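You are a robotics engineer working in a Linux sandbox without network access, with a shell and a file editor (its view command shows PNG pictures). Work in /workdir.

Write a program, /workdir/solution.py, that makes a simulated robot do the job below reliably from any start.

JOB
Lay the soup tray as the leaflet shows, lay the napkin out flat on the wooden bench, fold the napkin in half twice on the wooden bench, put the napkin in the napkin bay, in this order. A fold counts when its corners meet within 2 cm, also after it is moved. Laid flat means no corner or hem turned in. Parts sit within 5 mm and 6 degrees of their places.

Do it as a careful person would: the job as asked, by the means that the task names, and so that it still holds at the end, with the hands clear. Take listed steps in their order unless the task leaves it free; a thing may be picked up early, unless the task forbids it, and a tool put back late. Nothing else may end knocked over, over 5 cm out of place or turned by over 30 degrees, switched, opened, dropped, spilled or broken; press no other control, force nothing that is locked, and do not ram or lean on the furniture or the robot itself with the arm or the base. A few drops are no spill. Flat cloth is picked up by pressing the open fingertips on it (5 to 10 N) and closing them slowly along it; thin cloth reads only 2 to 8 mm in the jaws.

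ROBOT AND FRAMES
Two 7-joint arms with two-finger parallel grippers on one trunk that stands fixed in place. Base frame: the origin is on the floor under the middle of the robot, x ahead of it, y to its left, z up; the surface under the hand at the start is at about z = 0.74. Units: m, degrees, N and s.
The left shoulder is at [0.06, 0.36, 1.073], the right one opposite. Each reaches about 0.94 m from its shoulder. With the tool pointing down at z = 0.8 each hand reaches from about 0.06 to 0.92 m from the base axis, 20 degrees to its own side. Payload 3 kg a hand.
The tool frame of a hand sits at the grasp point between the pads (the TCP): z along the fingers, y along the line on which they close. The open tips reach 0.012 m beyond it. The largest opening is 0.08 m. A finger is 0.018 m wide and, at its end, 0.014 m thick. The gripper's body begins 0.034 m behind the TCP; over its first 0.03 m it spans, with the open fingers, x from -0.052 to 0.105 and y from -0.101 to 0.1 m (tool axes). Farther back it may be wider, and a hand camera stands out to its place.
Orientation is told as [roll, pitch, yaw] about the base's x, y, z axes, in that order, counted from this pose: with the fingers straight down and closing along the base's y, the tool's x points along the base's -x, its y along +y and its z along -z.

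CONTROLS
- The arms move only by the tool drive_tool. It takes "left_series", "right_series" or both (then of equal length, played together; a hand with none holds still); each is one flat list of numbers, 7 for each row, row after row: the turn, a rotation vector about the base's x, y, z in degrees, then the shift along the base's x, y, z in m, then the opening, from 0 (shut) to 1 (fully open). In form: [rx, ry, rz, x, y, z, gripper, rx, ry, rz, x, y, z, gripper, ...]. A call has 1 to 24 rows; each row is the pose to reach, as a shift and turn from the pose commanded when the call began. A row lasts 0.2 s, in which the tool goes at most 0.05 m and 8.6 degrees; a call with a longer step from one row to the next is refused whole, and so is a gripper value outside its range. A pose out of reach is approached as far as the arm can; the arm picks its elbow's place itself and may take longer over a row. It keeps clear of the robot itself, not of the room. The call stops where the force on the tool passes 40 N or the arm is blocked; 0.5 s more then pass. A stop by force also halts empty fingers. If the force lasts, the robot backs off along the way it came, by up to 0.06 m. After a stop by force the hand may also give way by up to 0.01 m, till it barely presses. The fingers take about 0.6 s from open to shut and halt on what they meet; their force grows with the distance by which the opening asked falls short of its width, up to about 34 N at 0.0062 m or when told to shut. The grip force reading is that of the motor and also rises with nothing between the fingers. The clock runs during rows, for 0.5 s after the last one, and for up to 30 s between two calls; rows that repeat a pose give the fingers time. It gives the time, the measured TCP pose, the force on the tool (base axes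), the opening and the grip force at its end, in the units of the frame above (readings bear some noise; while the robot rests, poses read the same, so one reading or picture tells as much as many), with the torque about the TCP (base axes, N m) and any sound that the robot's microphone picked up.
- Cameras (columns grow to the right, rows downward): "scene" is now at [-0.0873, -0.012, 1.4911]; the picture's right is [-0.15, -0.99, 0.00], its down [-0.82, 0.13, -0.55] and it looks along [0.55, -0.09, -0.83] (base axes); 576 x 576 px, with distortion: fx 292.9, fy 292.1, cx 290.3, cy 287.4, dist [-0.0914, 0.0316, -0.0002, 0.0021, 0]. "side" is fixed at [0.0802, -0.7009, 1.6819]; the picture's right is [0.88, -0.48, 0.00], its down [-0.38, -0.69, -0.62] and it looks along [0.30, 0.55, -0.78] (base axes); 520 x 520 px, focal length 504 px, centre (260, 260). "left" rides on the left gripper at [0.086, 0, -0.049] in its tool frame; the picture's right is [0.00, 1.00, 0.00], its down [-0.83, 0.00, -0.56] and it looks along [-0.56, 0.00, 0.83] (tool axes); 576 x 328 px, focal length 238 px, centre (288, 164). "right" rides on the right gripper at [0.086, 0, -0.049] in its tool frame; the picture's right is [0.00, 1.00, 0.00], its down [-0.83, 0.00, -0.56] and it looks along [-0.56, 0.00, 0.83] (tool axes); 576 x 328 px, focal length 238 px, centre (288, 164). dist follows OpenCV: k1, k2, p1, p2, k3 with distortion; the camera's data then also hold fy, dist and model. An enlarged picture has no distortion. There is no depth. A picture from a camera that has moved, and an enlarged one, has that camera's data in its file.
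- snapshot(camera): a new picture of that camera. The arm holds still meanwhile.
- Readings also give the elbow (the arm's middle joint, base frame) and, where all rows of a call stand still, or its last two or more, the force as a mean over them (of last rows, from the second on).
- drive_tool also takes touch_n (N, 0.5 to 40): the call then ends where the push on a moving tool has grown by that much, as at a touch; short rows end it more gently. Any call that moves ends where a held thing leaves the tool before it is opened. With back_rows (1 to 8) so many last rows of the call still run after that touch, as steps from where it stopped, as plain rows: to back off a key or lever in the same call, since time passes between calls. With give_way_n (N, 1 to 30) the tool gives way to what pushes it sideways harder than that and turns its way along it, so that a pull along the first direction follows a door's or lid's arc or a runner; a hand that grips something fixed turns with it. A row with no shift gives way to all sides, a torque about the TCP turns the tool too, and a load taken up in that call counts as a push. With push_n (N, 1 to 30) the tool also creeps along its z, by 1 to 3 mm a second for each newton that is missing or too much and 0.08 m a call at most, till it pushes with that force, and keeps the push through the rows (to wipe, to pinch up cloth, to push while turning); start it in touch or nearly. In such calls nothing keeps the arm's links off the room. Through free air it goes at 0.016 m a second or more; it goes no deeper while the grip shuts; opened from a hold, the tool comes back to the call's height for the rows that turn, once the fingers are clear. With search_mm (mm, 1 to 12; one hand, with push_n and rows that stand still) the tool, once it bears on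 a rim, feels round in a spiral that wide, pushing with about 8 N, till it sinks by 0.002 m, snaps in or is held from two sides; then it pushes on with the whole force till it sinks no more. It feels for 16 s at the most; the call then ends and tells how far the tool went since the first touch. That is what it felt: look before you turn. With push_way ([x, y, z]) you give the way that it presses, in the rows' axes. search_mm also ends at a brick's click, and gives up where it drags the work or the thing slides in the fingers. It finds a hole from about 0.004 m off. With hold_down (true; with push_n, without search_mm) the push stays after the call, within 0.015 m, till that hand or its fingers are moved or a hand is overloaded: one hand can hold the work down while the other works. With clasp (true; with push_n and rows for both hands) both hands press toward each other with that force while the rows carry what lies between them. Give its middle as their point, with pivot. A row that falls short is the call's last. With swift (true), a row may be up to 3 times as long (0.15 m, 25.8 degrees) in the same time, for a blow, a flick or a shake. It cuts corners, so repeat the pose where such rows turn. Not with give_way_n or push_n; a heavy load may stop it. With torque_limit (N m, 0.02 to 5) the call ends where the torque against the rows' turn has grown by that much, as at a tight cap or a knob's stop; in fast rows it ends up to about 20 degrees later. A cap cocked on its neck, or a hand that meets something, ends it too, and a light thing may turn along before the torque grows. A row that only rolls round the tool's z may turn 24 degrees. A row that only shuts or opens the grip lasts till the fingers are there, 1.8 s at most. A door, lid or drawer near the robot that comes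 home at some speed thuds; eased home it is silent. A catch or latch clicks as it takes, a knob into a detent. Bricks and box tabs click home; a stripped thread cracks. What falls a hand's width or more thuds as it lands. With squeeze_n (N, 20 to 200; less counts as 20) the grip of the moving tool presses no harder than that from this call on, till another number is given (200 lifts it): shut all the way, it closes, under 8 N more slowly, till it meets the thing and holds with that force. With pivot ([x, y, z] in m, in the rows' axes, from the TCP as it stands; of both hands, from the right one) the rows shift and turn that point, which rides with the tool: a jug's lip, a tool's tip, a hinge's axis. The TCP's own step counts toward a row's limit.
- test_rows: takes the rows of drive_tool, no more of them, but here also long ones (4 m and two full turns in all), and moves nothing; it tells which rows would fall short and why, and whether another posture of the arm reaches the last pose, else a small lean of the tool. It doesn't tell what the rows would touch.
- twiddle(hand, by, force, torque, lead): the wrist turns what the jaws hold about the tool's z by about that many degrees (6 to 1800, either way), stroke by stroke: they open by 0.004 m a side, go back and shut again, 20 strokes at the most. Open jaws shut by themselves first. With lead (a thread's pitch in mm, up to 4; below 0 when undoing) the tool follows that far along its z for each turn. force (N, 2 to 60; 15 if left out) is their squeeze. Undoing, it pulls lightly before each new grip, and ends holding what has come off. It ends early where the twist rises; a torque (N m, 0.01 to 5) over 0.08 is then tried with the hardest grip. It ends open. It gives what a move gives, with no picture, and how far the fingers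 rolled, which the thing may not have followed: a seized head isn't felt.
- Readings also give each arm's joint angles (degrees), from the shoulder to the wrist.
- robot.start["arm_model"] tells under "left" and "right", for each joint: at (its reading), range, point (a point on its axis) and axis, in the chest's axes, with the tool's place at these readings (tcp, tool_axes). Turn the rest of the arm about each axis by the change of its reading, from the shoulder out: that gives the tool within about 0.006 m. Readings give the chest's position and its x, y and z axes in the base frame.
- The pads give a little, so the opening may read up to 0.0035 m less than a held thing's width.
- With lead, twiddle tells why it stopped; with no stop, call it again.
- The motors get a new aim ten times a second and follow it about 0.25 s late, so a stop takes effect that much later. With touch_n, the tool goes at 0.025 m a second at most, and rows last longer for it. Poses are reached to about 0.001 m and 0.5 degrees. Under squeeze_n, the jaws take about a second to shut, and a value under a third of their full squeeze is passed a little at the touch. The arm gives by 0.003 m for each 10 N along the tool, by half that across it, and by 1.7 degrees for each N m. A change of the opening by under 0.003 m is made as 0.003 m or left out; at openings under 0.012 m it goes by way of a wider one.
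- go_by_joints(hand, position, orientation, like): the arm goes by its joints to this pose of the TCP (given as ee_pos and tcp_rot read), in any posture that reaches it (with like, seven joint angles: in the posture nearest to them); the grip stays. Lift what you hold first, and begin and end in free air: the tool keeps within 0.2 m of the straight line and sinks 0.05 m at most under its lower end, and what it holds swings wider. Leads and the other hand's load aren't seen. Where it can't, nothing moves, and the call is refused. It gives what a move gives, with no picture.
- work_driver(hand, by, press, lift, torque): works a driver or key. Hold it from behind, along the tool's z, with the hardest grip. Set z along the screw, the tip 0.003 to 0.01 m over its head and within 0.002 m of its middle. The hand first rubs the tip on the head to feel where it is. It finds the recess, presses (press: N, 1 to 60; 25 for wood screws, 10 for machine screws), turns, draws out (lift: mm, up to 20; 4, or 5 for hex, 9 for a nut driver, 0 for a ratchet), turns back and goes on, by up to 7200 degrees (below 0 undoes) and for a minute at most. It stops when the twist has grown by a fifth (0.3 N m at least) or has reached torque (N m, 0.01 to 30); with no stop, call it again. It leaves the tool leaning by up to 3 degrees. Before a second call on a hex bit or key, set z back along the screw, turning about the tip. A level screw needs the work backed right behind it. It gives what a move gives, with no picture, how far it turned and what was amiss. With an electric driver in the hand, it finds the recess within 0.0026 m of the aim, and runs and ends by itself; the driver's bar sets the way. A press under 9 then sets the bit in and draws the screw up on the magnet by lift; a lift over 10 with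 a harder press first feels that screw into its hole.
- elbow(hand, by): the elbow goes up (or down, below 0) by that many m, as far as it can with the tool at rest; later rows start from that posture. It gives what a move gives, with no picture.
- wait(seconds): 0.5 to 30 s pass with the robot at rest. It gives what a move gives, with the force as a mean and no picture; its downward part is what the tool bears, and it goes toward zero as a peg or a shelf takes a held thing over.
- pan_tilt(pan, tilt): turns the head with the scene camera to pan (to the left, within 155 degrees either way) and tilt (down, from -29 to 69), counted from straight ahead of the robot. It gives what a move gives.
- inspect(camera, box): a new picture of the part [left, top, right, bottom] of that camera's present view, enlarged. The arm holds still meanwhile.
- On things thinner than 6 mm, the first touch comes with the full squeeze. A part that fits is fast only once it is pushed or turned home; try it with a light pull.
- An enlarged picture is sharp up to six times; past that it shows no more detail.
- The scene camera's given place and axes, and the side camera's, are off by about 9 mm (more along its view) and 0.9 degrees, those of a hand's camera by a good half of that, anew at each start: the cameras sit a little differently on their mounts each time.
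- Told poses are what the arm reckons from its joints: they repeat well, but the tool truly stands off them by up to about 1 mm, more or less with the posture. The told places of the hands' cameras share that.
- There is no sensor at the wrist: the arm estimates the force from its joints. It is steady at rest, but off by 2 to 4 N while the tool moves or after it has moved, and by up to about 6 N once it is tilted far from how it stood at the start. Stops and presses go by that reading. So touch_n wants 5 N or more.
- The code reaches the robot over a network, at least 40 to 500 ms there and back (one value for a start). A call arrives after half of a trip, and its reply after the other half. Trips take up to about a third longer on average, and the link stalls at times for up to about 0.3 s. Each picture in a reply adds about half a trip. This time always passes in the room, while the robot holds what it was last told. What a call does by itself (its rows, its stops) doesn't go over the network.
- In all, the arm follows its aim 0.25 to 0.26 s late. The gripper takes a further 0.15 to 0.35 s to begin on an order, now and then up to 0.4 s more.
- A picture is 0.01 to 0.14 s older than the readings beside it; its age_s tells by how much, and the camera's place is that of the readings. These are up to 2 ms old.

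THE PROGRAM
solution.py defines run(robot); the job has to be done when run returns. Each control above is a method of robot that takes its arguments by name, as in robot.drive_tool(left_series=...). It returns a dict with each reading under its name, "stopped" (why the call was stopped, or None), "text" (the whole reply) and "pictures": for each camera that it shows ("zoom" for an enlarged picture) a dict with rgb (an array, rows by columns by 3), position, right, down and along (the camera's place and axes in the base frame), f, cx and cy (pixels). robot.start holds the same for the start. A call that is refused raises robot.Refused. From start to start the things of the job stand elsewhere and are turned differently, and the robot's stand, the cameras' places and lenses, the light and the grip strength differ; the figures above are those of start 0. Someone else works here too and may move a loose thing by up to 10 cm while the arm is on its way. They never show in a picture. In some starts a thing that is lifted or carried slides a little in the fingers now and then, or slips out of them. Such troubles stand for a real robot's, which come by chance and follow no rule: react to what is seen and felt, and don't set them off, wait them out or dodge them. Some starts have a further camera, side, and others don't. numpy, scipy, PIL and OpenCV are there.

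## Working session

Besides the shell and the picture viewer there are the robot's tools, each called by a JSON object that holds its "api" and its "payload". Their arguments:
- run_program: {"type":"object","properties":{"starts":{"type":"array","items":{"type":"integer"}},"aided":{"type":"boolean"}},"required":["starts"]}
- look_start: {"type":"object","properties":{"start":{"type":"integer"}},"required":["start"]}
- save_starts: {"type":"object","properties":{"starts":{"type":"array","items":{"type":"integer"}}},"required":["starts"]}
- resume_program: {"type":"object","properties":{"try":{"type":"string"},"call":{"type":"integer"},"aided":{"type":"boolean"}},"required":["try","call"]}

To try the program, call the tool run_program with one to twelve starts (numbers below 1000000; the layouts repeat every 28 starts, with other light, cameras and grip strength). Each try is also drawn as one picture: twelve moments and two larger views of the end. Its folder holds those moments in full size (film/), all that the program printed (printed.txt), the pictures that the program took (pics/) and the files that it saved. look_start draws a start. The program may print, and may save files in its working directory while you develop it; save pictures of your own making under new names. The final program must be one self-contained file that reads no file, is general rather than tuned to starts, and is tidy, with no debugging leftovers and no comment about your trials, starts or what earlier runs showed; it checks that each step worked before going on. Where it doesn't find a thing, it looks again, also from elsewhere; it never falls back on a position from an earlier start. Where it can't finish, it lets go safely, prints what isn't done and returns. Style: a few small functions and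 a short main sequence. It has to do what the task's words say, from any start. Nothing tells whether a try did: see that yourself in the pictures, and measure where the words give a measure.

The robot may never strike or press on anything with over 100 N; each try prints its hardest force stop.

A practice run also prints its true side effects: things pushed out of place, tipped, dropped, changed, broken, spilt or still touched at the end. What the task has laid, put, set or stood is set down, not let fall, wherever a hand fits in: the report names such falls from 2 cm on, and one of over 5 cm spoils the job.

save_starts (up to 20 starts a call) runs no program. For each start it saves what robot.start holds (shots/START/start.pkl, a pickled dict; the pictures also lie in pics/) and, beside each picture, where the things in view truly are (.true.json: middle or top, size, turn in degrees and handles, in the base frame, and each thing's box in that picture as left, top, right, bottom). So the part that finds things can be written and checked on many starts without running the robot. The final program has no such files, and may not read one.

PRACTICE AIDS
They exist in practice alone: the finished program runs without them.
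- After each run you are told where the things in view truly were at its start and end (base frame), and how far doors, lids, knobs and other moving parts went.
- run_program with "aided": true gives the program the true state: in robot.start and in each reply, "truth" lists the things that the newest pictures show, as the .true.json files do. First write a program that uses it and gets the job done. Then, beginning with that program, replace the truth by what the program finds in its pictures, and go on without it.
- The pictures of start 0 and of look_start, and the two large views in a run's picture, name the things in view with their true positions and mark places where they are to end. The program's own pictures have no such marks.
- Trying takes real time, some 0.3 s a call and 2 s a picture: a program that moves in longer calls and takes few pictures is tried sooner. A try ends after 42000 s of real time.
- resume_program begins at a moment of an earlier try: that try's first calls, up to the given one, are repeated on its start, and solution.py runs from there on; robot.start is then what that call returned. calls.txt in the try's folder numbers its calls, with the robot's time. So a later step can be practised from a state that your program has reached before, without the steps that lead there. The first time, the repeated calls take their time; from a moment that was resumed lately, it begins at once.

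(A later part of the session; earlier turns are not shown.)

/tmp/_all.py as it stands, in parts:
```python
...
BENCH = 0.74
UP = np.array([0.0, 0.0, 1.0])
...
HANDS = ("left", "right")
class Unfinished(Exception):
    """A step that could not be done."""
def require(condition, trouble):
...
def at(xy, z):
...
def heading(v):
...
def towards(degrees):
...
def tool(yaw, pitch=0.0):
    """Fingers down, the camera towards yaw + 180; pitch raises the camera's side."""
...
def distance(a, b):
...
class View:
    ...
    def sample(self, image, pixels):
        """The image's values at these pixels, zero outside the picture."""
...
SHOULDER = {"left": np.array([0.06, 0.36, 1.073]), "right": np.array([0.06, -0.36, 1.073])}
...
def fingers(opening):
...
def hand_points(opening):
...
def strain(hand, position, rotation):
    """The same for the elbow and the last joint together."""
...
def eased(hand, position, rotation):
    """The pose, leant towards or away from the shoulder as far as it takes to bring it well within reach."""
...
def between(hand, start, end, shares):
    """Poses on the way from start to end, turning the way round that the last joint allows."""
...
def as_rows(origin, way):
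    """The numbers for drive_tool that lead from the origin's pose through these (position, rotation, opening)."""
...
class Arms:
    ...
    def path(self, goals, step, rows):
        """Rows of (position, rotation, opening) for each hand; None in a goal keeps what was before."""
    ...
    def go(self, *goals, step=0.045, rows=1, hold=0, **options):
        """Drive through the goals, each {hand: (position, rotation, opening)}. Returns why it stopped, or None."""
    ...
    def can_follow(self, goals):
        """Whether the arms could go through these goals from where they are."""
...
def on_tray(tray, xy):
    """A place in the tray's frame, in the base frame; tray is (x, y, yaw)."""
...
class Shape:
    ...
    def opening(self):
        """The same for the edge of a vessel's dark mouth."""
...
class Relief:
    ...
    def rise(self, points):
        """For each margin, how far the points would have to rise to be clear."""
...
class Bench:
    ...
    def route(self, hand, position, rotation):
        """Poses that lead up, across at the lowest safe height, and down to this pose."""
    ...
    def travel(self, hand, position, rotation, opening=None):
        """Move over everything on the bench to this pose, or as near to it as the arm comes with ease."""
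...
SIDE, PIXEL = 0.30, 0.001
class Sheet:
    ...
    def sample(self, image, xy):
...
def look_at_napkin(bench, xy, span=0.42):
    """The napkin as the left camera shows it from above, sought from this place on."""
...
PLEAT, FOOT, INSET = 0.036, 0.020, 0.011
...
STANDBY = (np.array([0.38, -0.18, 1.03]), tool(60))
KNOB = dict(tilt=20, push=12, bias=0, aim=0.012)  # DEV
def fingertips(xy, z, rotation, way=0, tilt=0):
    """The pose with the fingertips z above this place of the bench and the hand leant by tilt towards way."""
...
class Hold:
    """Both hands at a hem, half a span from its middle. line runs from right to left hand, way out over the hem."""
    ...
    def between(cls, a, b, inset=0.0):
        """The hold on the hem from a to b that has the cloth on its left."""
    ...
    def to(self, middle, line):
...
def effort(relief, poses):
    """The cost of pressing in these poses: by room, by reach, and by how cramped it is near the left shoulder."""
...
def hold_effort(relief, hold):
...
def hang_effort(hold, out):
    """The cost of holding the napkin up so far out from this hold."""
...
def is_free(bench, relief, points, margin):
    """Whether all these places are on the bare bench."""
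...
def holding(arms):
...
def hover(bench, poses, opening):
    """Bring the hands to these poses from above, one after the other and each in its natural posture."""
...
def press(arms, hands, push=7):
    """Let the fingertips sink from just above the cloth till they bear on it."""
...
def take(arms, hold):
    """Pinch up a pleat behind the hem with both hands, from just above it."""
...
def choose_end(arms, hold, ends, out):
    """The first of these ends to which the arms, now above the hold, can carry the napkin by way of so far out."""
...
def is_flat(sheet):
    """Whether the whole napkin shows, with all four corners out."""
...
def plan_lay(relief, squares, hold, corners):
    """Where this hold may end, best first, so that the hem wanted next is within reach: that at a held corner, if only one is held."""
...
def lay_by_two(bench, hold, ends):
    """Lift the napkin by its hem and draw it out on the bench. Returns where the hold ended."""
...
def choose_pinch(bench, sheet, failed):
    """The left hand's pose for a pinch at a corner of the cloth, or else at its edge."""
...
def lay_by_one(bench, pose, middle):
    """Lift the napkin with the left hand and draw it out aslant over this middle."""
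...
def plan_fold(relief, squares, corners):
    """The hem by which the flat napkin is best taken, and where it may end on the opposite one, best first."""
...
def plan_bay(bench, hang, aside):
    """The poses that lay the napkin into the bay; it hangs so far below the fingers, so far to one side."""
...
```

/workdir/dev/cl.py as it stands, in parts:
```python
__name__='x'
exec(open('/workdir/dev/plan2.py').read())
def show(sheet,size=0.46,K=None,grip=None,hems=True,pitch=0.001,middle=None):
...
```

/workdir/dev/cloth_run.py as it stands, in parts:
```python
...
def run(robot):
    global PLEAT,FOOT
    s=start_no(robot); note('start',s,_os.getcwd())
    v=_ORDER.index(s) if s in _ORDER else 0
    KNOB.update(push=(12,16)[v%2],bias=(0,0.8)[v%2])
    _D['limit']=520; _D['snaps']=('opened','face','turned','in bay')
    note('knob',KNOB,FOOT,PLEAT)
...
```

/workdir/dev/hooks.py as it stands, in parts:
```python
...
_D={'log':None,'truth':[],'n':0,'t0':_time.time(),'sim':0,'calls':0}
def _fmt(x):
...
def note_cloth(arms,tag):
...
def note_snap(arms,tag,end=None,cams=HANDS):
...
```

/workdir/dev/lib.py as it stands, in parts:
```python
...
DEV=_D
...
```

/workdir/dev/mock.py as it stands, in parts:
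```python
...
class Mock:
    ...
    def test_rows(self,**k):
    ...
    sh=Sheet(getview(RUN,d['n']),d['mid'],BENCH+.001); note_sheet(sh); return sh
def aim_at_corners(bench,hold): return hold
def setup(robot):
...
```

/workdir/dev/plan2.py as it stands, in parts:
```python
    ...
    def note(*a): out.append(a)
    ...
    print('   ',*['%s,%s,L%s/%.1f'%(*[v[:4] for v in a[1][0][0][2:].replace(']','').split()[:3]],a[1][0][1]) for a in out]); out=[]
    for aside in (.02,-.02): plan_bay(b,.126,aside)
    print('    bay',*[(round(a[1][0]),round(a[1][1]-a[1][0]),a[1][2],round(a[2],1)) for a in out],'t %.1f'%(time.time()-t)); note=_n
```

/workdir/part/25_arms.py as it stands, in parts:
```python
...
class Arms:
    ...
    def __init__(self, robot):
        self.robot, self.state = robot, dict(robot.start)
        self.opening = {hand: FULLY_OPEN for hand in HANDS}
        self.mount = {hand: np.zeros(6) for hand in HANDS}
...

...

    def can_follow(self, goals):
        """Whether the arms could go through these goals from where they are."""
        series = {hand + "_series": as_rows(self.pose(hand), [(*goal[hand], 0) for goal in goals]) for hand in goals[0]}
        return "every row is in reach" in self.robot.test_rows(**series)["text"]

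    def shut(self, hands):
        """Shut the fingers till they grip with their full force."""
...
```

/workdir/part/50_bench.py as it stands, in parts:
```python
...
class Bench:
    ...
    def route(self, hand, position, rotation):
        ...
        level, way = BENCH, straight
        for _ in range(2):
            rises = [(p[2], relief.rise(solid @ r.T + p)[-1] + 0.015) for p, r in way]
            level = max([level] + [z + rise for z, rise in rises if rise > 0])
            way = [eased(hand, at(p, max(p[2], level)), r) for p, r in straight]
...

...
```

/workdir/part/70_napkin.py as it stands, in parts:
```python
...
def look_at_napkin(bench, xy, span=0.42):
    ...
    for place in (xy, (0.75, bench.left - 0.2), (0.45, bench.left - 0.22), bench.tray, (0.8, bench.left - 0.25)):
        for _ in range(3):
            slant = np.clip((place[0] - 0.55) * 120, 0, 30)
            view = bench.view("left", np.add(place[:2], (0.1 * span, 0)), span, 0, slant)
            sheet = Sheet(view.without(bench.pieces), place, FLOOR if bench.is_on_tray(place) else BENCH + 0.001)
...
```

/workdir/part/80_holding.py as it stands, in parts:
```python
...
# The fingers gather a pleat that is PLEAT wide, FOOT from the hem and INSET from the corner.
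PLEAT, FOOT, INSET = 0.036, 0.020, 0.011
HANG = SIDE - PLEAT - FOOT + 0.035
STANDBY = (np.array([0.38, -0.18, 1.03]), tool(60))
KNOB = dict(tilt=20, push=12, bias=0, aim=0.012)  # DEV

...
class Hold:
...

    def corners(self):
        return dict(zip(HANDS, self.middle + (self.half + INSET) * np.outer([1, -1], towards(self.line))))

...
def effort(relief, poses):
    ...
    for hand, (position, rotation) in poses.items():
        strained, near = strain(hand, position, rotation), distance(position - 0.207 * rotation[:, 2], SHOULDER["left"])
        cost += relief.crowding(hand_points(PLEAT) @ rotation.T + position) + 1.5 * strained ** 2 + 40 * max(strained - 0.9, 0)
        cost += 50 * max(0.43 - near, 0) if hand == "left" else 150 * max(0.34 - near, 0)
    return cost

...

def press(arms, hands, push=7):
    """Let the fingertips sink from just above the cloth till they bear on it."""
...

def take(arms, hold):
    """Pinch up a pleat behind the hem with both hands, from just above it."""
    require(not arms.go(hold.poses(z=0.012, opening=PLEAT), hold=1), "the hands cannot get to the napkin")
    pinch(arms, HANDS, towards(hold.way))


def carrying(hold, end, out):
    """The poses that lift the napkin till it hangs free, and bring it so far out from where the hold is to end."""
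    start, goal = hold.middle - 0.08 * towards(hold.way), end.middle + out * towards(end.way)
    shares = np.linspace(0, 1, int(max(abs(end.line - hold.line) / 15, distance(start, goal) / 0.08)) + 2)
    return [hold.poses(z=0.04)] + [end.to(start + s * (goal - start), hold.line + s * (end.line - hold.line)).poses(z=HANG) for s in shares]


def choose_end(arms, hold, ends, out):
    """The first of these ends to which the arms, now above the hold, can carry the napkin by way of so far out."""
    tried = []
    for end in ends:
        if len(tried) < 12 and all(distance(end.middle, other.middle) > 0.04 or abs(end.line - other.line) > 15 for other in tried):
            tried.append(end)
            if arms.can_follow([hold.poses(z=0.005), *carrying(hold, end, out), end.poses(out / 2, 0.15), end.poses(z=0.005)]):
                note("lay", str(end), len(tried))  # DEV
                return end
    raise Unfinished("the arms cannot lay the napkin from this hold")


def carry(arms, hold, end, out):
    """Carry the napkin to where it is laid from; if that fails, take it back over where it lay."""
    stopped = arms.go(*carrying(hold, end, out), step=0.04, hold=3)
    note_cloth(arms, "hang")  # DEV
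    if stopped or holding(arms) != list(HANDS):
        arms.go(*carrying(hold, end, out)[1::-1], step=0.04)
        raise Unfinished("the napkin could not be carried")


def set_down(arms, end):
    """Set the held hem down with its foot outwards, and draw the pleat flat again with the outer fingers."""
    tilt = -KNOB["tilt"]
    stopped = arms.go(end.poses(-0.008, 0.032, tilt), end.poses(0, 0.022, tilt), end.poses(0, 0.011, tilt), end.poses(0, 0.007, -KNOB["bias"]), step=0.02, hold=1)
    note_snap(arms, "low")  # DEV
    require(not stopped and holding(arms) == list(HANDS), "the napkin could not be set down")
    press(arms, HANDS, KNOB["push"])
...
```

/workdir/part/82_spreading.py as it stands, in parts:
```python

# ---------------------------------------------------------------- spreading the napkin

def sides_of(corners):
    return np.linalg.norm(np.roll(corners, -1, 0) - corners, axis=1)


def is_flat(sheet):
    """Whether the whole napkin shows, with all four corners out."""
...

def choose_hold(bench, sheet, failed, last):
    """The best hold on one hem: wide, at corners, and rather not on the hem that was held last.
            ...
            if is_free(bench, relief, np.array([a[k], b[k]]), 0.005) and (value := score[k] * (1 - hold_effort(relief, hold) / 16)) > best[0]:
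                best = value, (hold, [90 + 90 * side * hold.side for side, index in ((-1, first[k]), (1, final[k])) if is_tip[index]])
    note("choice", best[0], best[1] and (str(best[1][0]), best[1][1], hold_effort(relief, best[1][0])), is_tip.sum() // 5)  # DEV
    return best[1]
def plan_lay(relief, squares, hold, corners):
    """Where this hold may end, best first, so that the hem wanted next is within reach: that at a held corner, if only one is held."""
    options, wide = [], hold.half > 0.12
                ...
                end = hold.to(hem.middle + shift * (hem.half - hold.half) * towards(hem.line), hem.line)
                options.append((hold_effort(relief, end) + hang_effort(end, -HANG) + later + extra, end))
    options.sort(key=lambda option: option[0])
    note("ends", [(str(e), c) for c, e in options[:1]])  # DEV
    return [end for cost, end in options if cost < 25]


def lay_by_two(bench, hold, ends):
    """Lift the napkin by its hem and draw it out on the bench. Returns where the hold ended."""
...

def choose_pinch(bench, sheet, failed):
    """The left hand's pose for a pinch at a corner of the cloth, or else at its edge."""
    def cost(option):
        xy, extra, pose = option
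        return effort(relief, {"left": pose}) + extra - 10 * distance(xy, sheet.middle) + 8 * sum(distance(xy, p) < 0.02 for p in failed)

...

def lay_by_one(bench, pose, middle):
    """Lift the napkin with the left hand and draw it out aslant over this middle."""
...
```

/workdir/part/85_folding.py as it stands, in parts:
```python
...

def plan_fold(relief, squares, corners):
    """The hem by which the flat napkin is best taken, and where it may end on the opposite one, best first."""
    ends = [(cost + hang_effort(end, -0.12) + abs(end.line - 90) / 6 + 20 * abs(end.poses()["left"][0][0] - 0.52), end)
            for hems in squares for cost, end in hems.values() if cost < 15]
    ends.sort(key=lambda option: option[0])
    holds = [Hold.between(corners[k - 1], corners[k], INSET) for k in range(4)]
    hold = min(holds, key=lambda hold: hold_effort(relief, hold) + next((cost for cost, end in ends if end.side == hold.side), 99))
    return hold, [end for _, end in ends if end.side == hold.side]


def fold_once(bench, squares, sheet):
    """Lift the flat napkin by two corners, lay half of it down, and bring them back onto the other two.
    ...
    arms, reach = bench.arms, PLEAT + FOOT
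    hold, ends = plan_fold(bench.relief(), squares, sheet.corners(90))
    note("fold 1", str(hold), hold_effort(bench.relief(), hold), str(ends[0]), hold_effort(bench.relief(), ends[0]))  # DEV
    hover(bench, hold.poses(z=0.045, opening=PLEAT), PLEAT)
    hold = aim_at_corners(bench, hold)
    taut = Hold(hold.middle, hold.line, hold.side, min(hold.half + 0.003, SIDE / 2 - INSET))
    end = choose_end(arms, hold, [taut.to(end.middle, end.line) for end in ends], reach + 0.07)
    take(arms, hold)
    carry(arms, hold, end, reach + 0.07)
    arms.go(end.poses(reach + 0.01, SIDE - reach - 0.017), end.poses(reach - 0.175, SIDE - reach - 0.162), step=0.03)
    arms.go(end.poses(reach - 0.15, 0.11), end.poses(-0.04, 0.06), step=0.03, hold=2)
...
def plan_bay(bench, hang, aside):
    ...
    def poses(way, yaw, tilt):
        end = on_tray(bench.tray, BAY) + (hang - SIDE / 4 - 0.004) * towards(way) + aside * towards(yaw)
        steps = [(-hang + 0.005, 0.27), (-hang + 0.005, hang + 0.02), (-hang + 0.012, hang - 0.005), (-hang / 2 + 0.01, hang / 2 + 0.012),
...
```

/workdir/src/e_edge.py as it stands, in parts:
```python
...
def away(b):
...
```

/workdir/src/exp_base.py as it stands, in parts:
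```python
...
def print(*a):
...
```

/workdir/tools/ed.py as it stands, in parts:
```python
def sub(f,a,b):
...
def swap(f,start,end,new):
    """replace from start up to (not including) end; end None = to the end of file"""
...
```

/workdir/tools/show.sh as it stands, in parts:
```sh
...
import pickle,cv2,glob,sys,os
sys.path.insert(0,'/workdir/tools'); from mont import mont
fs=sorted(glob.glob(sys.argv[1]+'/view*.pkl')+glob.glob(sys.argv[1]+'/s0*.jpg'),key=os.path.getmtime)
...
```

View /workdir/view/a.png

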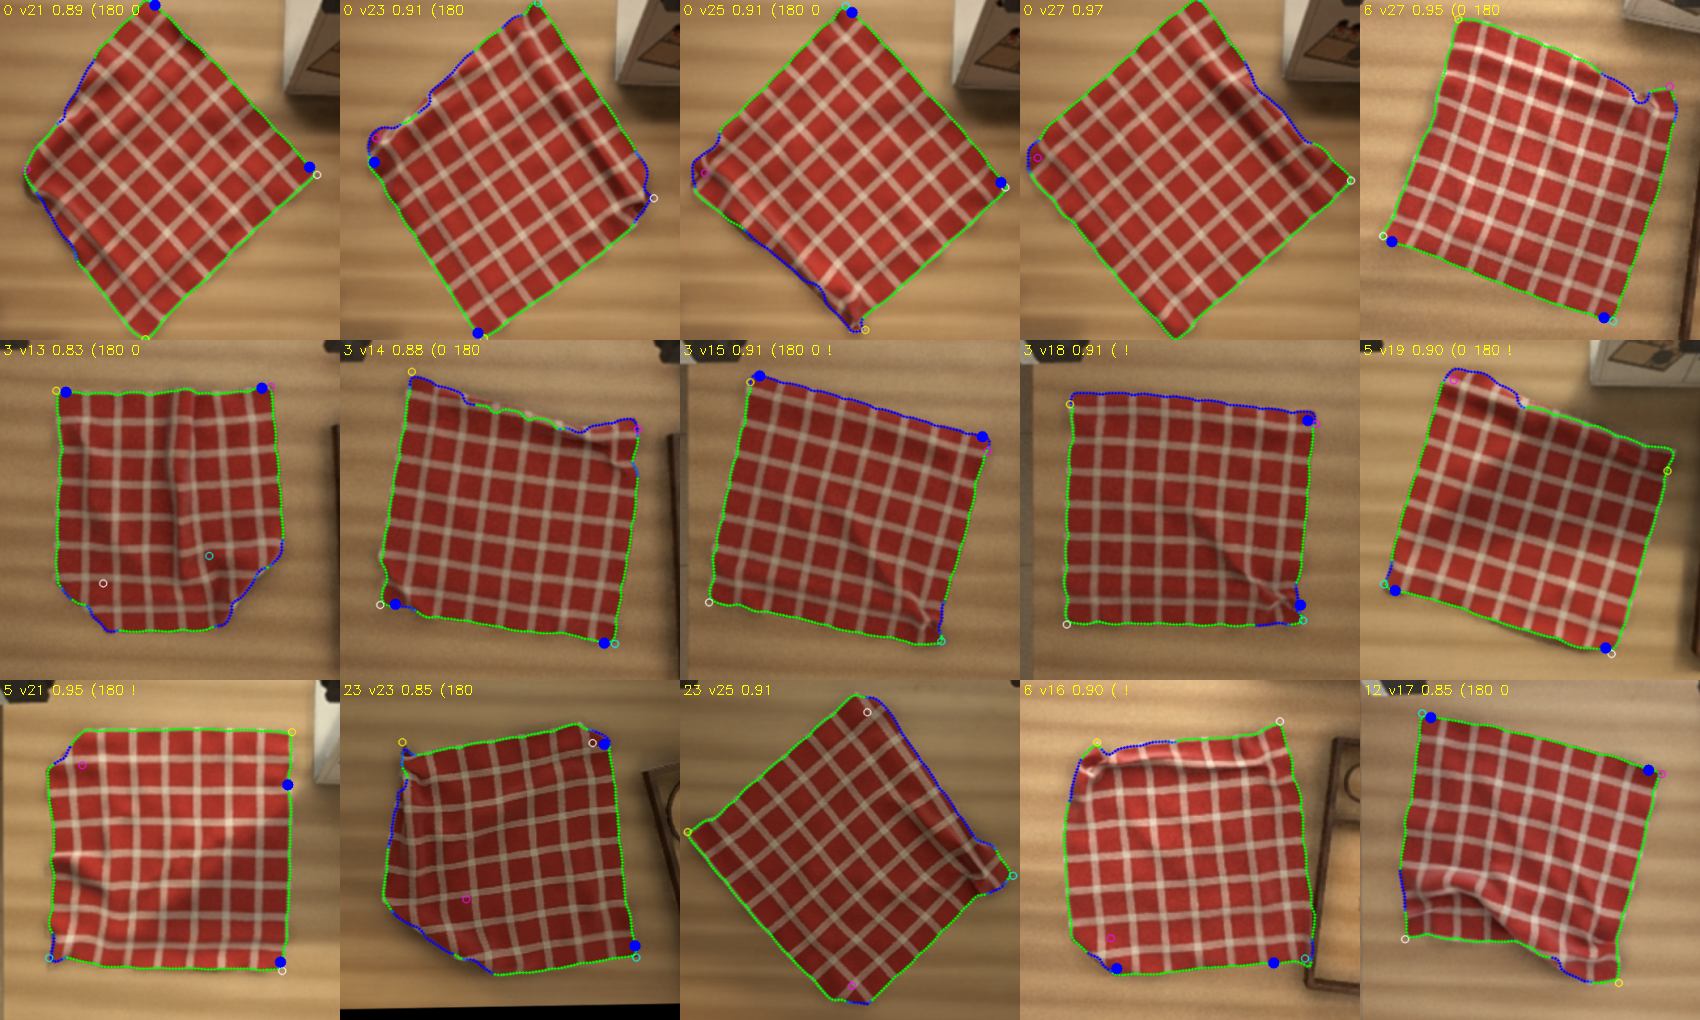

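```bash
cd /workdir; cp -r part part_068; cat tools/ed.py; cat > /tmp/e.py <<'EOF'
import sys; sys.path.insert(0,'/workdir/tools')
from ed import *
sub('25_arms','''    def can_follow(self, goals):
        """Whether the arms could go through these goals from where they are."""
        series = {hand + "_series": as_rows(self.pose(hand), [(*goal[hand], 0) for goal in goals]) for hand in goals[0]}
        return "every row is in reach" in self.robot.test_rows(**series)["text"]

''','')
sub('25_arms','''        self.robot, self.state = robot, dict(robot.start)
''','''        self.robot, self.state, self.misses = robot, dict(robot.start), 0
''')
sub('50_bench','''        for _ in range(2):
            way = self.route(hand, position, rotation)
            stopped''','''        for _ in range(3):
            way = self.route(hand, position, rotation)
            stopped''')
sub('80_holding','''HANG = SIDE - PLEAT - FOOT + 0.035
''','''DROP = SIDE - PLEAT - FOOT
HANG = DROP + 0.035
''')
sub('80_holding','KNOB = dict(tilt=20, push=12, bias=0, aim=0.012)','KNOB = dict(back=0, apart=0, aim=0.004)')
sub('80_holding','''    def corners(self):
        return dict''','''    def wider(self, by):
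        return Hold(self.middle, self.line, self.side, self.half + by)

    def corners(self):
        return dict''')
sub('80_holding','''        strained, near = strain(hand, position, rotation), distance(position - 0.207 * rotation[:, 2], SHOULDER["left"])
''','''        strained, near = strain(hand, position, rotation), min(distance(position - s * rotation[:, 2], SHOULDER["left"]) for s in (0, 0.207))
''')
sub('80_holding','''50 * max(0.43 - near, 0) if hand == "left"''','''150 * max(0.445 - near, 0) if hand == "left"''')
swap('80_holding','def press(arms','def aim_at_corners','''def press(arms, hands):
    """Let the fingertips sink from just above the cloth till they bear on it."""
    for rows, push in ((5, 7), (3, PUSH), (3, PUSH), (3, PUSH), (3, PUSH)):
        before = [arms.pose(hand)[0][2] for hand in hands]
        require(not arms.go({hand: () for hand in hands}, rows=rows, push_n=push), "the fingers met something hard")
        if push == PUSH and all(z - arms.pose(hand)[0][2] < 0.0015 or arms.state[hand + "_contact_force"][2] > 7 for z, hand in zip(before, hands)):
            return


def work_fingers(arms, hands, opening, outward):
    """Open or close the fingers slowly while they press; with outward, only the finger on that side moves."""
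    goal = {hand: (arms.pose(hand)[0] + at((opening - arms.opening[hand]) / 2 * outward, 0), None, opening) for hand in hands}
    arms.go(goal, rows=10, hold=2 * (opening > 0.012), push_n=PUSH)


def pinch(arms, hands, outward):
    """Press the open fingertips on the cloth, close them slowly along it and grip what they have gathered."""
    press(arms, hands)
    work_fingers(arms, hands, 0.008, outward)
    arms.go({hand: (arms.pose(hand)[0] + 0.001 * UP, None, 0.0) for hand in hands}, hold=2)
    if any(arms.state[hand + "_grip_force"] < 15 for hand in hands):
        arms.go({hand: (arms.pose(hand)[0] + 0.002 * UP,) for hand in hands}, hold=3)
    note_cloth(arms, "pinched")  # DEV
    arms.misses = 0 if holding(arms) == list(hands) else arms.misses + 1
    if arms.misses and len(hands) == 2:
        press(arms, hands)
        work_fingers(arms, hands, PLEAT, outward)
    require(not arms.misses, "the fingers missed the napkin")


def withdraw(bench):
    """Set down any cloth that is still held, open the fingers, and take the hands up and the right one away."""
    arms, relief, held = bench.arms, bench.relief(), holding(bench.arms)
    if held:
        poses = {hand: arms.pose(hand) for hand in held}
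        drop = -max(relief.rise(hand_points(PLEAT) @ r.T + p)[1] for p, r in poses.values()) - 0.006
        arms.go({hand: (position - max(drop, 0) * UP,) for hand, (position, _) in poses.items()}, step=0.03)
        arms.go({hand: (None, None, 0.03) for hand in held}, rows=3)
    low = {hand: arms.pose(hand) for hand in HANDS if arms.pose(hand)[0][2] < BENCH + 0.12}
    if low:
        arms.go(*({hand: (at(position, BENCH + heights[hand]) - 0.02 * rotation[:, 2],) for hand, (position, rotation) in low.items()}
                  for heights in ({"left": 0.08, "right": 0.08}, {"left": 0.17, "right": 0.11})), rows=2)
    if arms.pose("right")[0][1] > STANDBY[0][1] + 0.02:
        bench.travel("right", *STANDBY)


''')
sub('80_holding','PLEAT, FOOT, INSET = 0.036, 0.020, 0.011\n','PLEAT, FOOT, INSET, PUSH = 0.036, 0.020, 0.011, 9\n')
swap('80_holding','def take(arms',None,'''def take(arms, hold):
    """Pinch up a pleat behind the hem with both hands; after a miss, with more weight on one finger or the other."""
    tilt = (0, 0.7, -0.7)[arms.misses % 3]
    require(not arms.go(hold.poses(z=0.012, tilt=tilt, opening=PLEAT), hold=1), "the hands cannot get to the napkin")
    pinch(arms, HANDS, towards(hold.way))


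def carry(arms, hold, end, out):
    """Turn the hem till the arms do not cross, lift the napkin till it hangs free, and bring it so far out from this end."""
    way = [hold.poses(z=0.04)]
    if hold.line < 45:
        pivot = hold.ends["right"] + 0.3 * (end.middle - hold.middle)
        way += [hold.to(pivot + hold.half * towards(line), line).poses(z=0.08) for line in np.linspace(hold.line, 50, 4)[1:]]
        hold = hold.to(pivot + hold.half * towards(50), 50)
    start, goal = hold.middle - 0.06 * towards(hold.way), end.middle + out * towards(end.way)
    shares = np.linspace(0, 1, int(max(abs(end.line - hold.line) / 15, distance(start, goal) / 0.08)) + 2)
    way += [end.to(start + s * (goal - start), hold.line + s * (end.line - hold.line)).poses(z=HANG) for s in shares]
    stopped = arms.go(*way, step=0.04, hold=1) and arms.go(way[-1], step=0.04)
    note_cloth(arms, "hang")  # DEV
    if stopped or holding(arms) != list(HANDS):
        arms.go(way[-len(shares)], step=0.04)
        raise Unfinished("the napkin could not be carried")


def draw_taut(arms, end, out):
    """Move the hands apart till the hem between them is taut. Returns the hold with that span."""
    def span(poses):
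        return distance(*(position for position, _ in poses))

    wide = end.wider(min(0.03, SIDE / 2 - INSET + 0.008 - end.half))
    arms.go(wide.poses(out, HANG), step=0.0015, touch_n=5)
    note("taut", end.half, (span(map(arms.pose, HANDS)) - span(end.poses(out, HANG).values())) / 2, arms.state["stopped"] is not None)  # DEV
    return wide.wider((span(map(arms.pose, HANDS)) - span(wide.poses(out, HANG).values())) / 2 - 0.001)


def set_down(arms, end, back=0.0):
    """Set the held hem down with its foot outwards, and draw the pleat flat again with the outer fingers."""
    way = [(-0.008, 0.032, -20), (0, 0.022, -20), (0, 0.011, -20), (0, 0.007, 0)]
    if back:
        way = [(-0.008, 0.04, -25), (-0.008, 0.03, -25), (-0.008 - back, 0.012, -20), (-0.008 - back, 0.005, 0), (0, 0.005, 0)]
    stopped = arms.go(*(end.poses(*step) for step in way), step=0.02, hold=1)
    note_snap(arms, "low")  # DEV
    require(not stopped and holding(arms) == list(HANDS), "the napkin could not be set down")
    press(arms, HANDS)
    note_snap(arms, "down", end)  # DEV
    work_fingers(arms, HANDS, PLEAT + 0.002, towards(end.way))
    note_snap(arms, "opened", end)  # DEV
''')

sub('82_spreading','''    note("choice", best[0]''','''    note("choice", best[0]''')
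sub('82_spreading','''def choose_hold(bench''','''def snug(sheet, hold):
    """The hold, moved across its line till each hand is at the edge of the cloth."""
    depths, inward = np.arange(-0.012, 0.03, 0.001), -towards(hold.way)
    left, right = (xy + depths[sheet.sample(sheet.mask, xy + depths[:, None] * inward).argmax()] * inward for xy in hold.ends.values())
    return Hold((left + right) / 2, hold.line + (heading(left - right) - hold.line + 180) % 360 - 180, hold.side, distance(left, right) / 2)


def choose_hold(bench''')
sub('82_spreading','''best = value, (hold, [90''','''best = value, (snug(sheet, hold), [90''')
sub('82_spreading','''    """Where this hold may end, best first, so that the hem wanted next''','''    """Where this hold is to end, so that the hem wanted next''')
sub('82_spreading','''hang_effort(end, -HANG) + later + extra, end))
    options.sort(key=lambda option: option[0])
    note("ends", [(str(e), c) for c, e in options[:1]])  # DEV
    return [end for cost, end in options if cost < 25]
''','''hang_effort(end, -SWEEP) + later + extra, end))
    require(options, "there is no room on the bench for the napkin")
    note("ends", [(str(e), c) for c, e in [min(options, key=lambda option: option[0])]])  # DEV
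    return min(options, key=lambda option: option[0])[1]
''')
sub('82_spreading','''spreading the napkin

''','''spreading the napkin

# A lay by two hands begins SWEEP behind its end, so that the lower hem is brushed along the bench.
SWEEP = DROP + 0.06


''')
swap('82_spreading','def lay_by_two','def choose_pinch','''def lay_by_two(bench, hold, end):
    """Lift the napkin by its hem and draw it out on the bench."""
    arms = bench.arms
    hover(bench, hold.poses(z=0.045, opening=PLEAT), PLEAT)
    take(arms, hold)
    carry(arms, hold, end, -SWEEP)
    end = draw_taut(arms, end, -SWEEP)
    slope = [(0.015 - SWEEP, DROP - 0.005)] + [(-0.015 - 1.05 * (z - 0.02), z) for z in np.linspace(DROP - 0.02, 0.05, 4)]
    require(not arms.go(*(end.poses(*step) for step in slope), step=0.035), "the napkin could not be drawn out")
    next_variant(end)  # DEV
    set_down(arms, end, KNOB["back"])
    if KNOB["apart"]:
        apart = {hand: (arms.pose(hand)[0] + at(side * KNOB["apart"] * towards(end.line), 0),) for hand, side in zip(HANDS, (1, -1))}
        arms.go(apart, rows=5, push_n=PUSH)
        note_snap(arms, "apart", end)  # DEV


def plan_kite(bench):
    """The place and the way to which one hand best draws the napkin, so that both can then take a hem beside its head."""
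    def cost(kite):
        head, way = kite
        right, left = head - 0.28 * towards(way + np.array([20, -20])).T
        hems = [Hold.between(right, head, 0.03), Hold.between(head, left, 0.03)]
        return sum(min(hold_effort(relief, hem), 20) for hem in hems) + effort(relief, {"left": fingertips(head, 0.01, tool(way - 90))})

    relief, shape = bench.relief(), np.array([(0.03, 0), (-0.25, 0.11), (-0.25, -0.11), (-0.33, -0.08), (-0.39, 0)])
    kites = [(np.array([x, bench.left - y]), way) for x in np.arange(0.5, 0.8, 0.03) for y in np.arange(0.05, 0.3, 0.03) for way in range(30, 90, 10)]
    kites = [(head, way) for head, way in kites if is_free(bench, relief, on_tray([*head, way], shape), 0.01)]
    require(kites, "there is no room on the bench for the napkin")
    note("kite", min(kites, key=cost), min(map(cost, kites)))  # DEV
    return min(kites, key=cost)


''')
sub('82_spreading','''def choose_pinch(bench, sheet, failed):
    """The left hand's pose for a pinch at a corner of the cloth, or else at its edge."""''','''def choose_pinch(bench, sheet, shunned):
    """The left hand's pose for a pinch at a corner of the cloth, or else at its edge; rather not at the shunned places."""''')
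sub('82_spreading','''+ 8 * sum(distance(xy, p) < 0.02 for p in failed)''','''+ 3 * sum(distance(xy, p) < 0.04 for p in shunned)''')
swap('82_spreading','def lay_by_one',None,'''def lay_by_one(bench, pose, head, way):
    """Lift the napkin with the left hand and draw it out along way, up to the place for its head."""
    arms, length = bench.arms, 0.39
    hover(bench, {"left": pose}, 0.04)
    pinch(arms, ["left"], np.zeros(2))
    middle = head - length / 2 * towards(way)
    lift = [(pose[0] + 0.1 * UP, pose[1]), (at(pose[0][:2] + 0.3 * (middle - pose[0][:2]), BENCH + length + 0.05), pose[1])]
    slope = [fingertips(head - z * towards(way), z, tool(way - 90)) for z in (length + 0.02, 0.3, 0.2, 0.1, 0.008)]
    stopped = arms.go(*({"left": eased("left", *step)} for step in lift + slope[:1]), step=0.04, hold=2)
    require(not stopped and not arms.go(*({"left": eased("left", *step)} for step in slope[1:]), step=0.04), "the napkin could not be carried")
    press(arms, ["left"])
    work_fingers(arms, ["left"], 0.04, np.zeros(2))


def spread(bench, squares, near):
    """Lay the napkin out again and again, each time by a longer stretch of hem, till it lies flat."""
    (head, way), holds, shunned, last, most, stalled = plan_kite(bench), [], [], None, 0, 0
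    for _ in range(40):
        sheet = look_at_napkin(bench, near)
        if is_flat(sheet):
            if enough_lays():  # DEV
                return sheet
        require(_D["sim"] < _D.get("limit", 1e9), "out of practice time")  # DEV
        most, stalled = (sheet.share, 0) if sheet.share > most + 0.05 else (most, stalled + (not holds))
        choice = choose_hold(bench, sheet, holds[:-2], last) if stalled < (9 if sheet.share > 0.8 else 4) else None
        try:
            if choice:
                holds.append(choice[0])
                end = plan_lay(bench.relief(), squares, *choice)
                lay_by_two(bench, choice[0], end)
                holds, shunned, last, near = [], [], end, end.middle - SIDE / 2 * towards(end.way)
            else:
                pose = choose_pinch(bench, sheet, shunned)
                shunned.append(pose[0])
                lay_by_one(bench, pose, head, way)
                holds, shunned, last, near, most = [], [head], None, head - 0.16 * towards(way), 0
        except Unfinished as trouble:
            note("TROUBLE", trouble)  # DEV
            near = sheet.middle
        withdraw(bench)
    raise Unfinished("the napkin could not be laid flat")
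''')
swap('85_folding','def plan_fold','def fold_once','''def plan_fold(relief, squares, corners):
    """The hem by which the flat napkin is best taken, and where it is to end on the opposite one."""
    ends = [(cost + hang_effort(end, -0.12) + abs(end.line - 90) / 6 + 20 * abs(end.poses()["left"][0][0] - 0.52), end)
            for hems in squares for cost, end in hems.values() if cost < 25]
    holds = [Hold.between(corners[k - 1], corners[k], INSET) for k in range(4)]
    options = [(hold_effort(relief, hold), hold) for hold in holds]
    return min(((a + b, hold, end) for a, hold in options for b, end in ends if end.side == hold.side), key=lambda option: option[0])[1:]


''')
sub('85_folding','hold, ends = plan_fold','hold, end = plan_fold')
sub('85_folding','str(ends[0]), hold_effort(bench.relief(), ends[0]))','str(end), hold_effort(bench.relief(), end))')
sub('85_folding','''    taut = Hold(hold.middle, hold.line, hold.side, min(hold.half + 0.003, SIDE / 2 - INSET))
    end = choose_end(arms, hold, [taut.to(end.middle, end.line) for end in ends], reach + 0.07)
    take(arms, hold)
    carry(arms, hold, end, reach + 0.07)
''','''    end = hold.to(end.middle, end.line)
    take(arms, hold)
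    carry(arms, hold, end, reach + 0.07)
    end = draw_taut(arms, end, reach + 0.07)
''')
sub('85_folding','(hang - SIDE / 4 - 0.004) * towards(way)','(hang - SIDE / 4 - 0.012) * towards(way)')
EOF
python /tmp/e.py; cat >> dev/hooks.py <<'EOF'
def next_variant(end):
    if end.half>0.115: _D['v']=_D.get('v',0)+1
    KNOB.update(back=(0,0.02)[_D.get('v',0)%2],apart=(0,0.006)[_D.get('v',0)//2%2])
    note('variant',KNOB['back'],KNOB['apart'],end.half)
def enough_lays():
    _D['flats']=_D.get('flats',0)+1; note('FLAT',_D['flats'])
    return _D['flats']>=_D.get('want',1) or _D['sim']>_D.get('limit',1e9)-130
EOF
python - <<'EOF'
s=open('/workdir/dev/cloth_run.py').read()
s=s.replace("    KNOB.update(push=(12,16)[v%2],bias=(0,0.8)[v%2])\n","    _D['v']=v; _D['want']=3\n").replace("_D['limit']=520; _D['snaps']=('opened','face','turned','in bay')","_D['limit']=600; _D['snaps']=('in bay',)")
open('/workdir/dev/cloth_run.py','w').write(s)
s=open('/workdir/dev/plan2.py').read()
s=s.replace("    for aside in (.02,-.02): plan_bay(b,.126,aside)\n    print('    bay',*[(round(a[1][0]),round(a[1][1]-a[1][0]),a[1][2],round(a[2],1)) for a in out],'t %.1f'%(time.time()-t)); note=_n","    plan_kite(b); print('    kite',_fmt(out[0][1:]),'t %.1f'%(time.time()-t)); note=_n")
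open('/workdir/dev/plan2.py','w').write(s)
EOF
python dev/plan2.py 0 3 6 11 13 15 16 18 | cut -c1-220; grep -h "laid \|STAGE 3\|^bay" runs/068_start15/log.txt | cut -c1-200
```

```text
def sub(f,a,b):
    f='/workdir/part/'+f.replace('.py','')+'.py' if '/' not in f else f
    s=open(f).read(); assert s.count(a)==1,(f,a,s.count(a)); open(f,'w').write(s.replace(a,b))
def swap(f,start,end,new):
    """replace from start up to (not including) end; end None = to the end of file"""
    f='/workdir/part/'+f.replace('.py','')+'.py' if '/' not in f else f
    s=open(f).read(); assert s.count(start)==1,(f,start,s.count(start)); i=s.index(start); j=len(s) if end is None else s.index(end,i+1)
    open(f,'w').write(s[:i]+new+s[j:])
== 0 front 0.23 left 0.59 tray [  0.44  -0.11 179.  ] 260 1.3s
    0.61,0.26,L90/1.1 0.59,0.26,L80/9.6 0.61,0.25,L100/0.3 0.67,0.18,L50/1.2 0.45,0.37,L40/9.5 0.46,0.42,L20/6.6 0.48,0.41,L30/6.6 0.44,0.38,L50/1.2
    kite (([0.56 0.45] 60) 0) t 9.2
== 3 front 0.28 left 0.54 tray [  0.49  -0.07 -87.  ] 73 0.6s
    0.63,0.28,L90/1.5 0.61,0.34,L90/12.4 0.63,0.22,L90/0.7 0.70,0.28,L80/2.2 0.41,0.33,L80/9.9 0.44,0.36,L70/14.6 0.42,0.27,L80/9.2 0.43,0.33,L80/1.3
    kite (([0.56 0.46] 60) 0.0005684) t 3.8
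== 6 front 0.23 left 0.59 tray [  0.45  -0.08 -97.  ] 200 0.6s
    0.63,0.28,L90/1.5 0.59,0.31,L80/10.0 0.63,0.22,L90/0.7 0.68,0.23,L60/1.2 0.49,0.40,L50/8.7 0.43,0.39,L70/9.9 0.48,0.41,L30/6.6 0.43,0.38,L60/1.2
    kite (([0.62 0.42] 50) 0.0292) t 7.1
== 11 front 0.23 left 0.69 tray [  0.44   0.07 -75.  ] 74 0.2s
    0.67,0.27,L50/16.2 0.68,0.29,L50/22.4 0.68,0.29,L50/14.4 0.67,0.40,L70/11.7 0.44,0.44,L60/13.7 0.45,0.45,L60/18.7 0.45,0.45,L60/10.7 0.48,0.51,L60/5.9
    kite (([0.5 0.61] 70) 13.93) t 2.4
== 13 front 0.23 left 0.59 tray [ 0.46 -0.02 87.  ] 85 0.3s
    0.68,0.25,L90/6.9 0.62,0.36,L70/10.9 0.69,0.25,L80/5.2 0.75,0.28,L70/2.6 0.44,0.38,L70/10.2 0.44,0.38,L70/14.8 0.44,0.33,L70/9.6 0.46,0.38,L70/1.6
    kite (([0.62 0.48] 50) 1.436) t 3.1
== 15 front 0.23 left 0.59 tray [  0.43  -0.02 180.  ] 98 0.3s
    0.66,0.28,L90/6.9 0.56,0.36,L90/10.7 0.66,0.27,L90/3.8 0.65,0.30,L70/3.6 0.43,0.43,L60/11.1 0.44,0.41,L70/15.3 0.42,0.35,L70/12.1 0.41,0.41,L80/3.3
    kite (([0.65 0.39] 30) 1.237) t 3.6
== 16 front 0.28 left 0.64 tray [  0.48  -0.08 -89.  ] 250 0.7s
    0.61,0.28,L90/2.7 0.66,0.31,L60/10.7 0.64,0.27,L100/1.5 0.68,0.26,L60/1.3 0.45,0.39,L40/10.1 0.43,0.41,L70/10.4 0.46,0.41,L40/7.5 0.43,0.41,L60/1.2
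    kite (([0.56 0.44] 60) 0) t 8.1
== 18 front 0.23 left 0.59 tray [   0.43   -0.03 -179.  ] 100 0.3s
    0.64,0.28,L100/7.1 0.61,0.33,L60/10.6 0.63,0.27,L90/4.5 0.68,0.26,L60/1.3 0.45,0.43,L60/10.7 0.45,0.46,L60/10.8 0.42,0.38,L60/10.2 0.43,0.41,L60/1.2
    kite (([0.56 0.48] 60) 0.1105) t 3.6
bay (449.3 359.3 40) 0
laid [0.135 0.1469 0.1567 0.1578] [0.0889 0.0887]
STAGE 3 t=677 NAP open 0.25 top 0.782 d [22, 10, 6, 16, 18, 6] K [[434, 102, 762], [435, 118, 747], [428, 111, 747], [434, 112, 749]]
```

```bash
cd /workdir && ls && wc -l part/*.py && cat dev/cloth_run.py && cat build.py
```

```text
__pycache__
build.py
dev
mk.sh
part
part_068
pics
runs
shots
solution.py
src
start0
tools
view
   68 part/10_basics.py
   98 part/20_views.py
  164 part/25_arms.py
  126 part/30_tray.py
   93 part/40_ware.py
  150 part/45_find.py
  232 part/50_bench.py
  215 part/60_laying.py
  102 part/70_napkin.py
  219 part/80_holding.py
  174 part/82_spreading.py
  174 part/85_folding.py
   15 part/90_main.py
 1830 total
import re as _re
def start_no(robot):
    m=_re.search(r'start(\d+)',_os.getcwd())
    key=tuple(np.round(robot.start['left_ee_pos'],3))
    return int(m[1]) if m else _STARTS.get(key,0)
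def setup(robot):
    _D['watch']=True
    bench=Bench(Arms(robot))
    robot.pan_tilt(pan=22,tilt=52)
    bench.rest("right"); bench.find_tray("left"); bench.find_edges(); bench.rest("left")
    bench.find_tray("right"); bench.find_leaflet(); bench.travel("right",*STANDBY)
    for step in LAYING: bench.pieces.append(place_of(bench,step))
    _pickle.dump(dict(tray=bench.tray,leaflet=bench.leaflet,front=bench.front,left=bench.left,mount=bench.arms.mount,wood=bench.arms.wood),open('bench.pkl','wb'))
    return bench
def run(robot):
    global PLEAT,FOOT
    s=start_no(robot); note('start',s,_os.getcwd())
    v=_ORDER.index(s) if s in _ORDER else 0
    _D['v']=v; _D['want']=3
    _D['limit']=600; _D['snaps']=('in bay',)
    note('knob',KNOB,FOOT,PLEAT)
    bench=setup(robot)
    try: serve_napkin(bench); note('DONE')
    except Unfinished as trouble: note('UNFINISHED',trouble)
    except Exception:
        import traceback; note('CRASH',traceback.format_exc())
_ORDER=[0,1,3,5,6,11,12,13,15,21,23,25]
_STARTS={(0.496, 0.175, 1.02): 0, (0.518, 0.177, 1.041): 1, (0.601, 0.231, 1.052): 2, (0.539, 0.196, 1.068): 3, (0.577, 0.224, 1.039): 4, (0.5, 0.152, 0.999): 5, (0.602, 0.341, 1.073): 6, (0.406, 0.056, 1.067): 7, (0.508, 0.179, 1.046): 8, (0.632, 0.28, 1.065): 9, (0.546, 0.287, 1.076): 10, (0.437, 0.278, 1.038): 11, (0.613, 0.281, 1.048): 12, (0.541, 0.272, 1.045): 13, (0.594, 0.186, 0.999): 14, (0.601, 0.212, 1.014): 15, (0.477, 0.274, 1.029): 16, (0.605, 0.242, 1.035): 17, (0.596, 0.336, 0.978): 18, (0.629, 0.187, 1.016): 19, (0.54, 0.174, 1.031): 20, (0.581, 0.255, 1.047): 21, (0.65, 0.253, 1.061): 22, (0.619, 0.213, 0.978): 23, (0.637, 0.162, 1.003): 24, (0.577, 0.165, 1.036): 25, (0.564, 0.221, 0.999): 26, (0.492, 0.18, 1.069): 27}
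"""python build.py [final] [extra.py]: join part/*.py into solution.py"""
import glob,sys
src=''.join(open(f).read() for f in sorted(glob.glob('/workdir/part/*.py')))
if 'final' in sys.argv: src=''.join(l for l in src.splitlines(True) if not l.rstrip().endswith('# DEV'))
else:
    src+=open('/workdir/dev/hooks.py').read()
    for f in sys.argv[1:]: src+='\n\n'+open(f).read()
compile(src,'solution.py','exec'); open('/workdir/solution.py','w').write(src); print(len(src.splitlines()),'lines')
```

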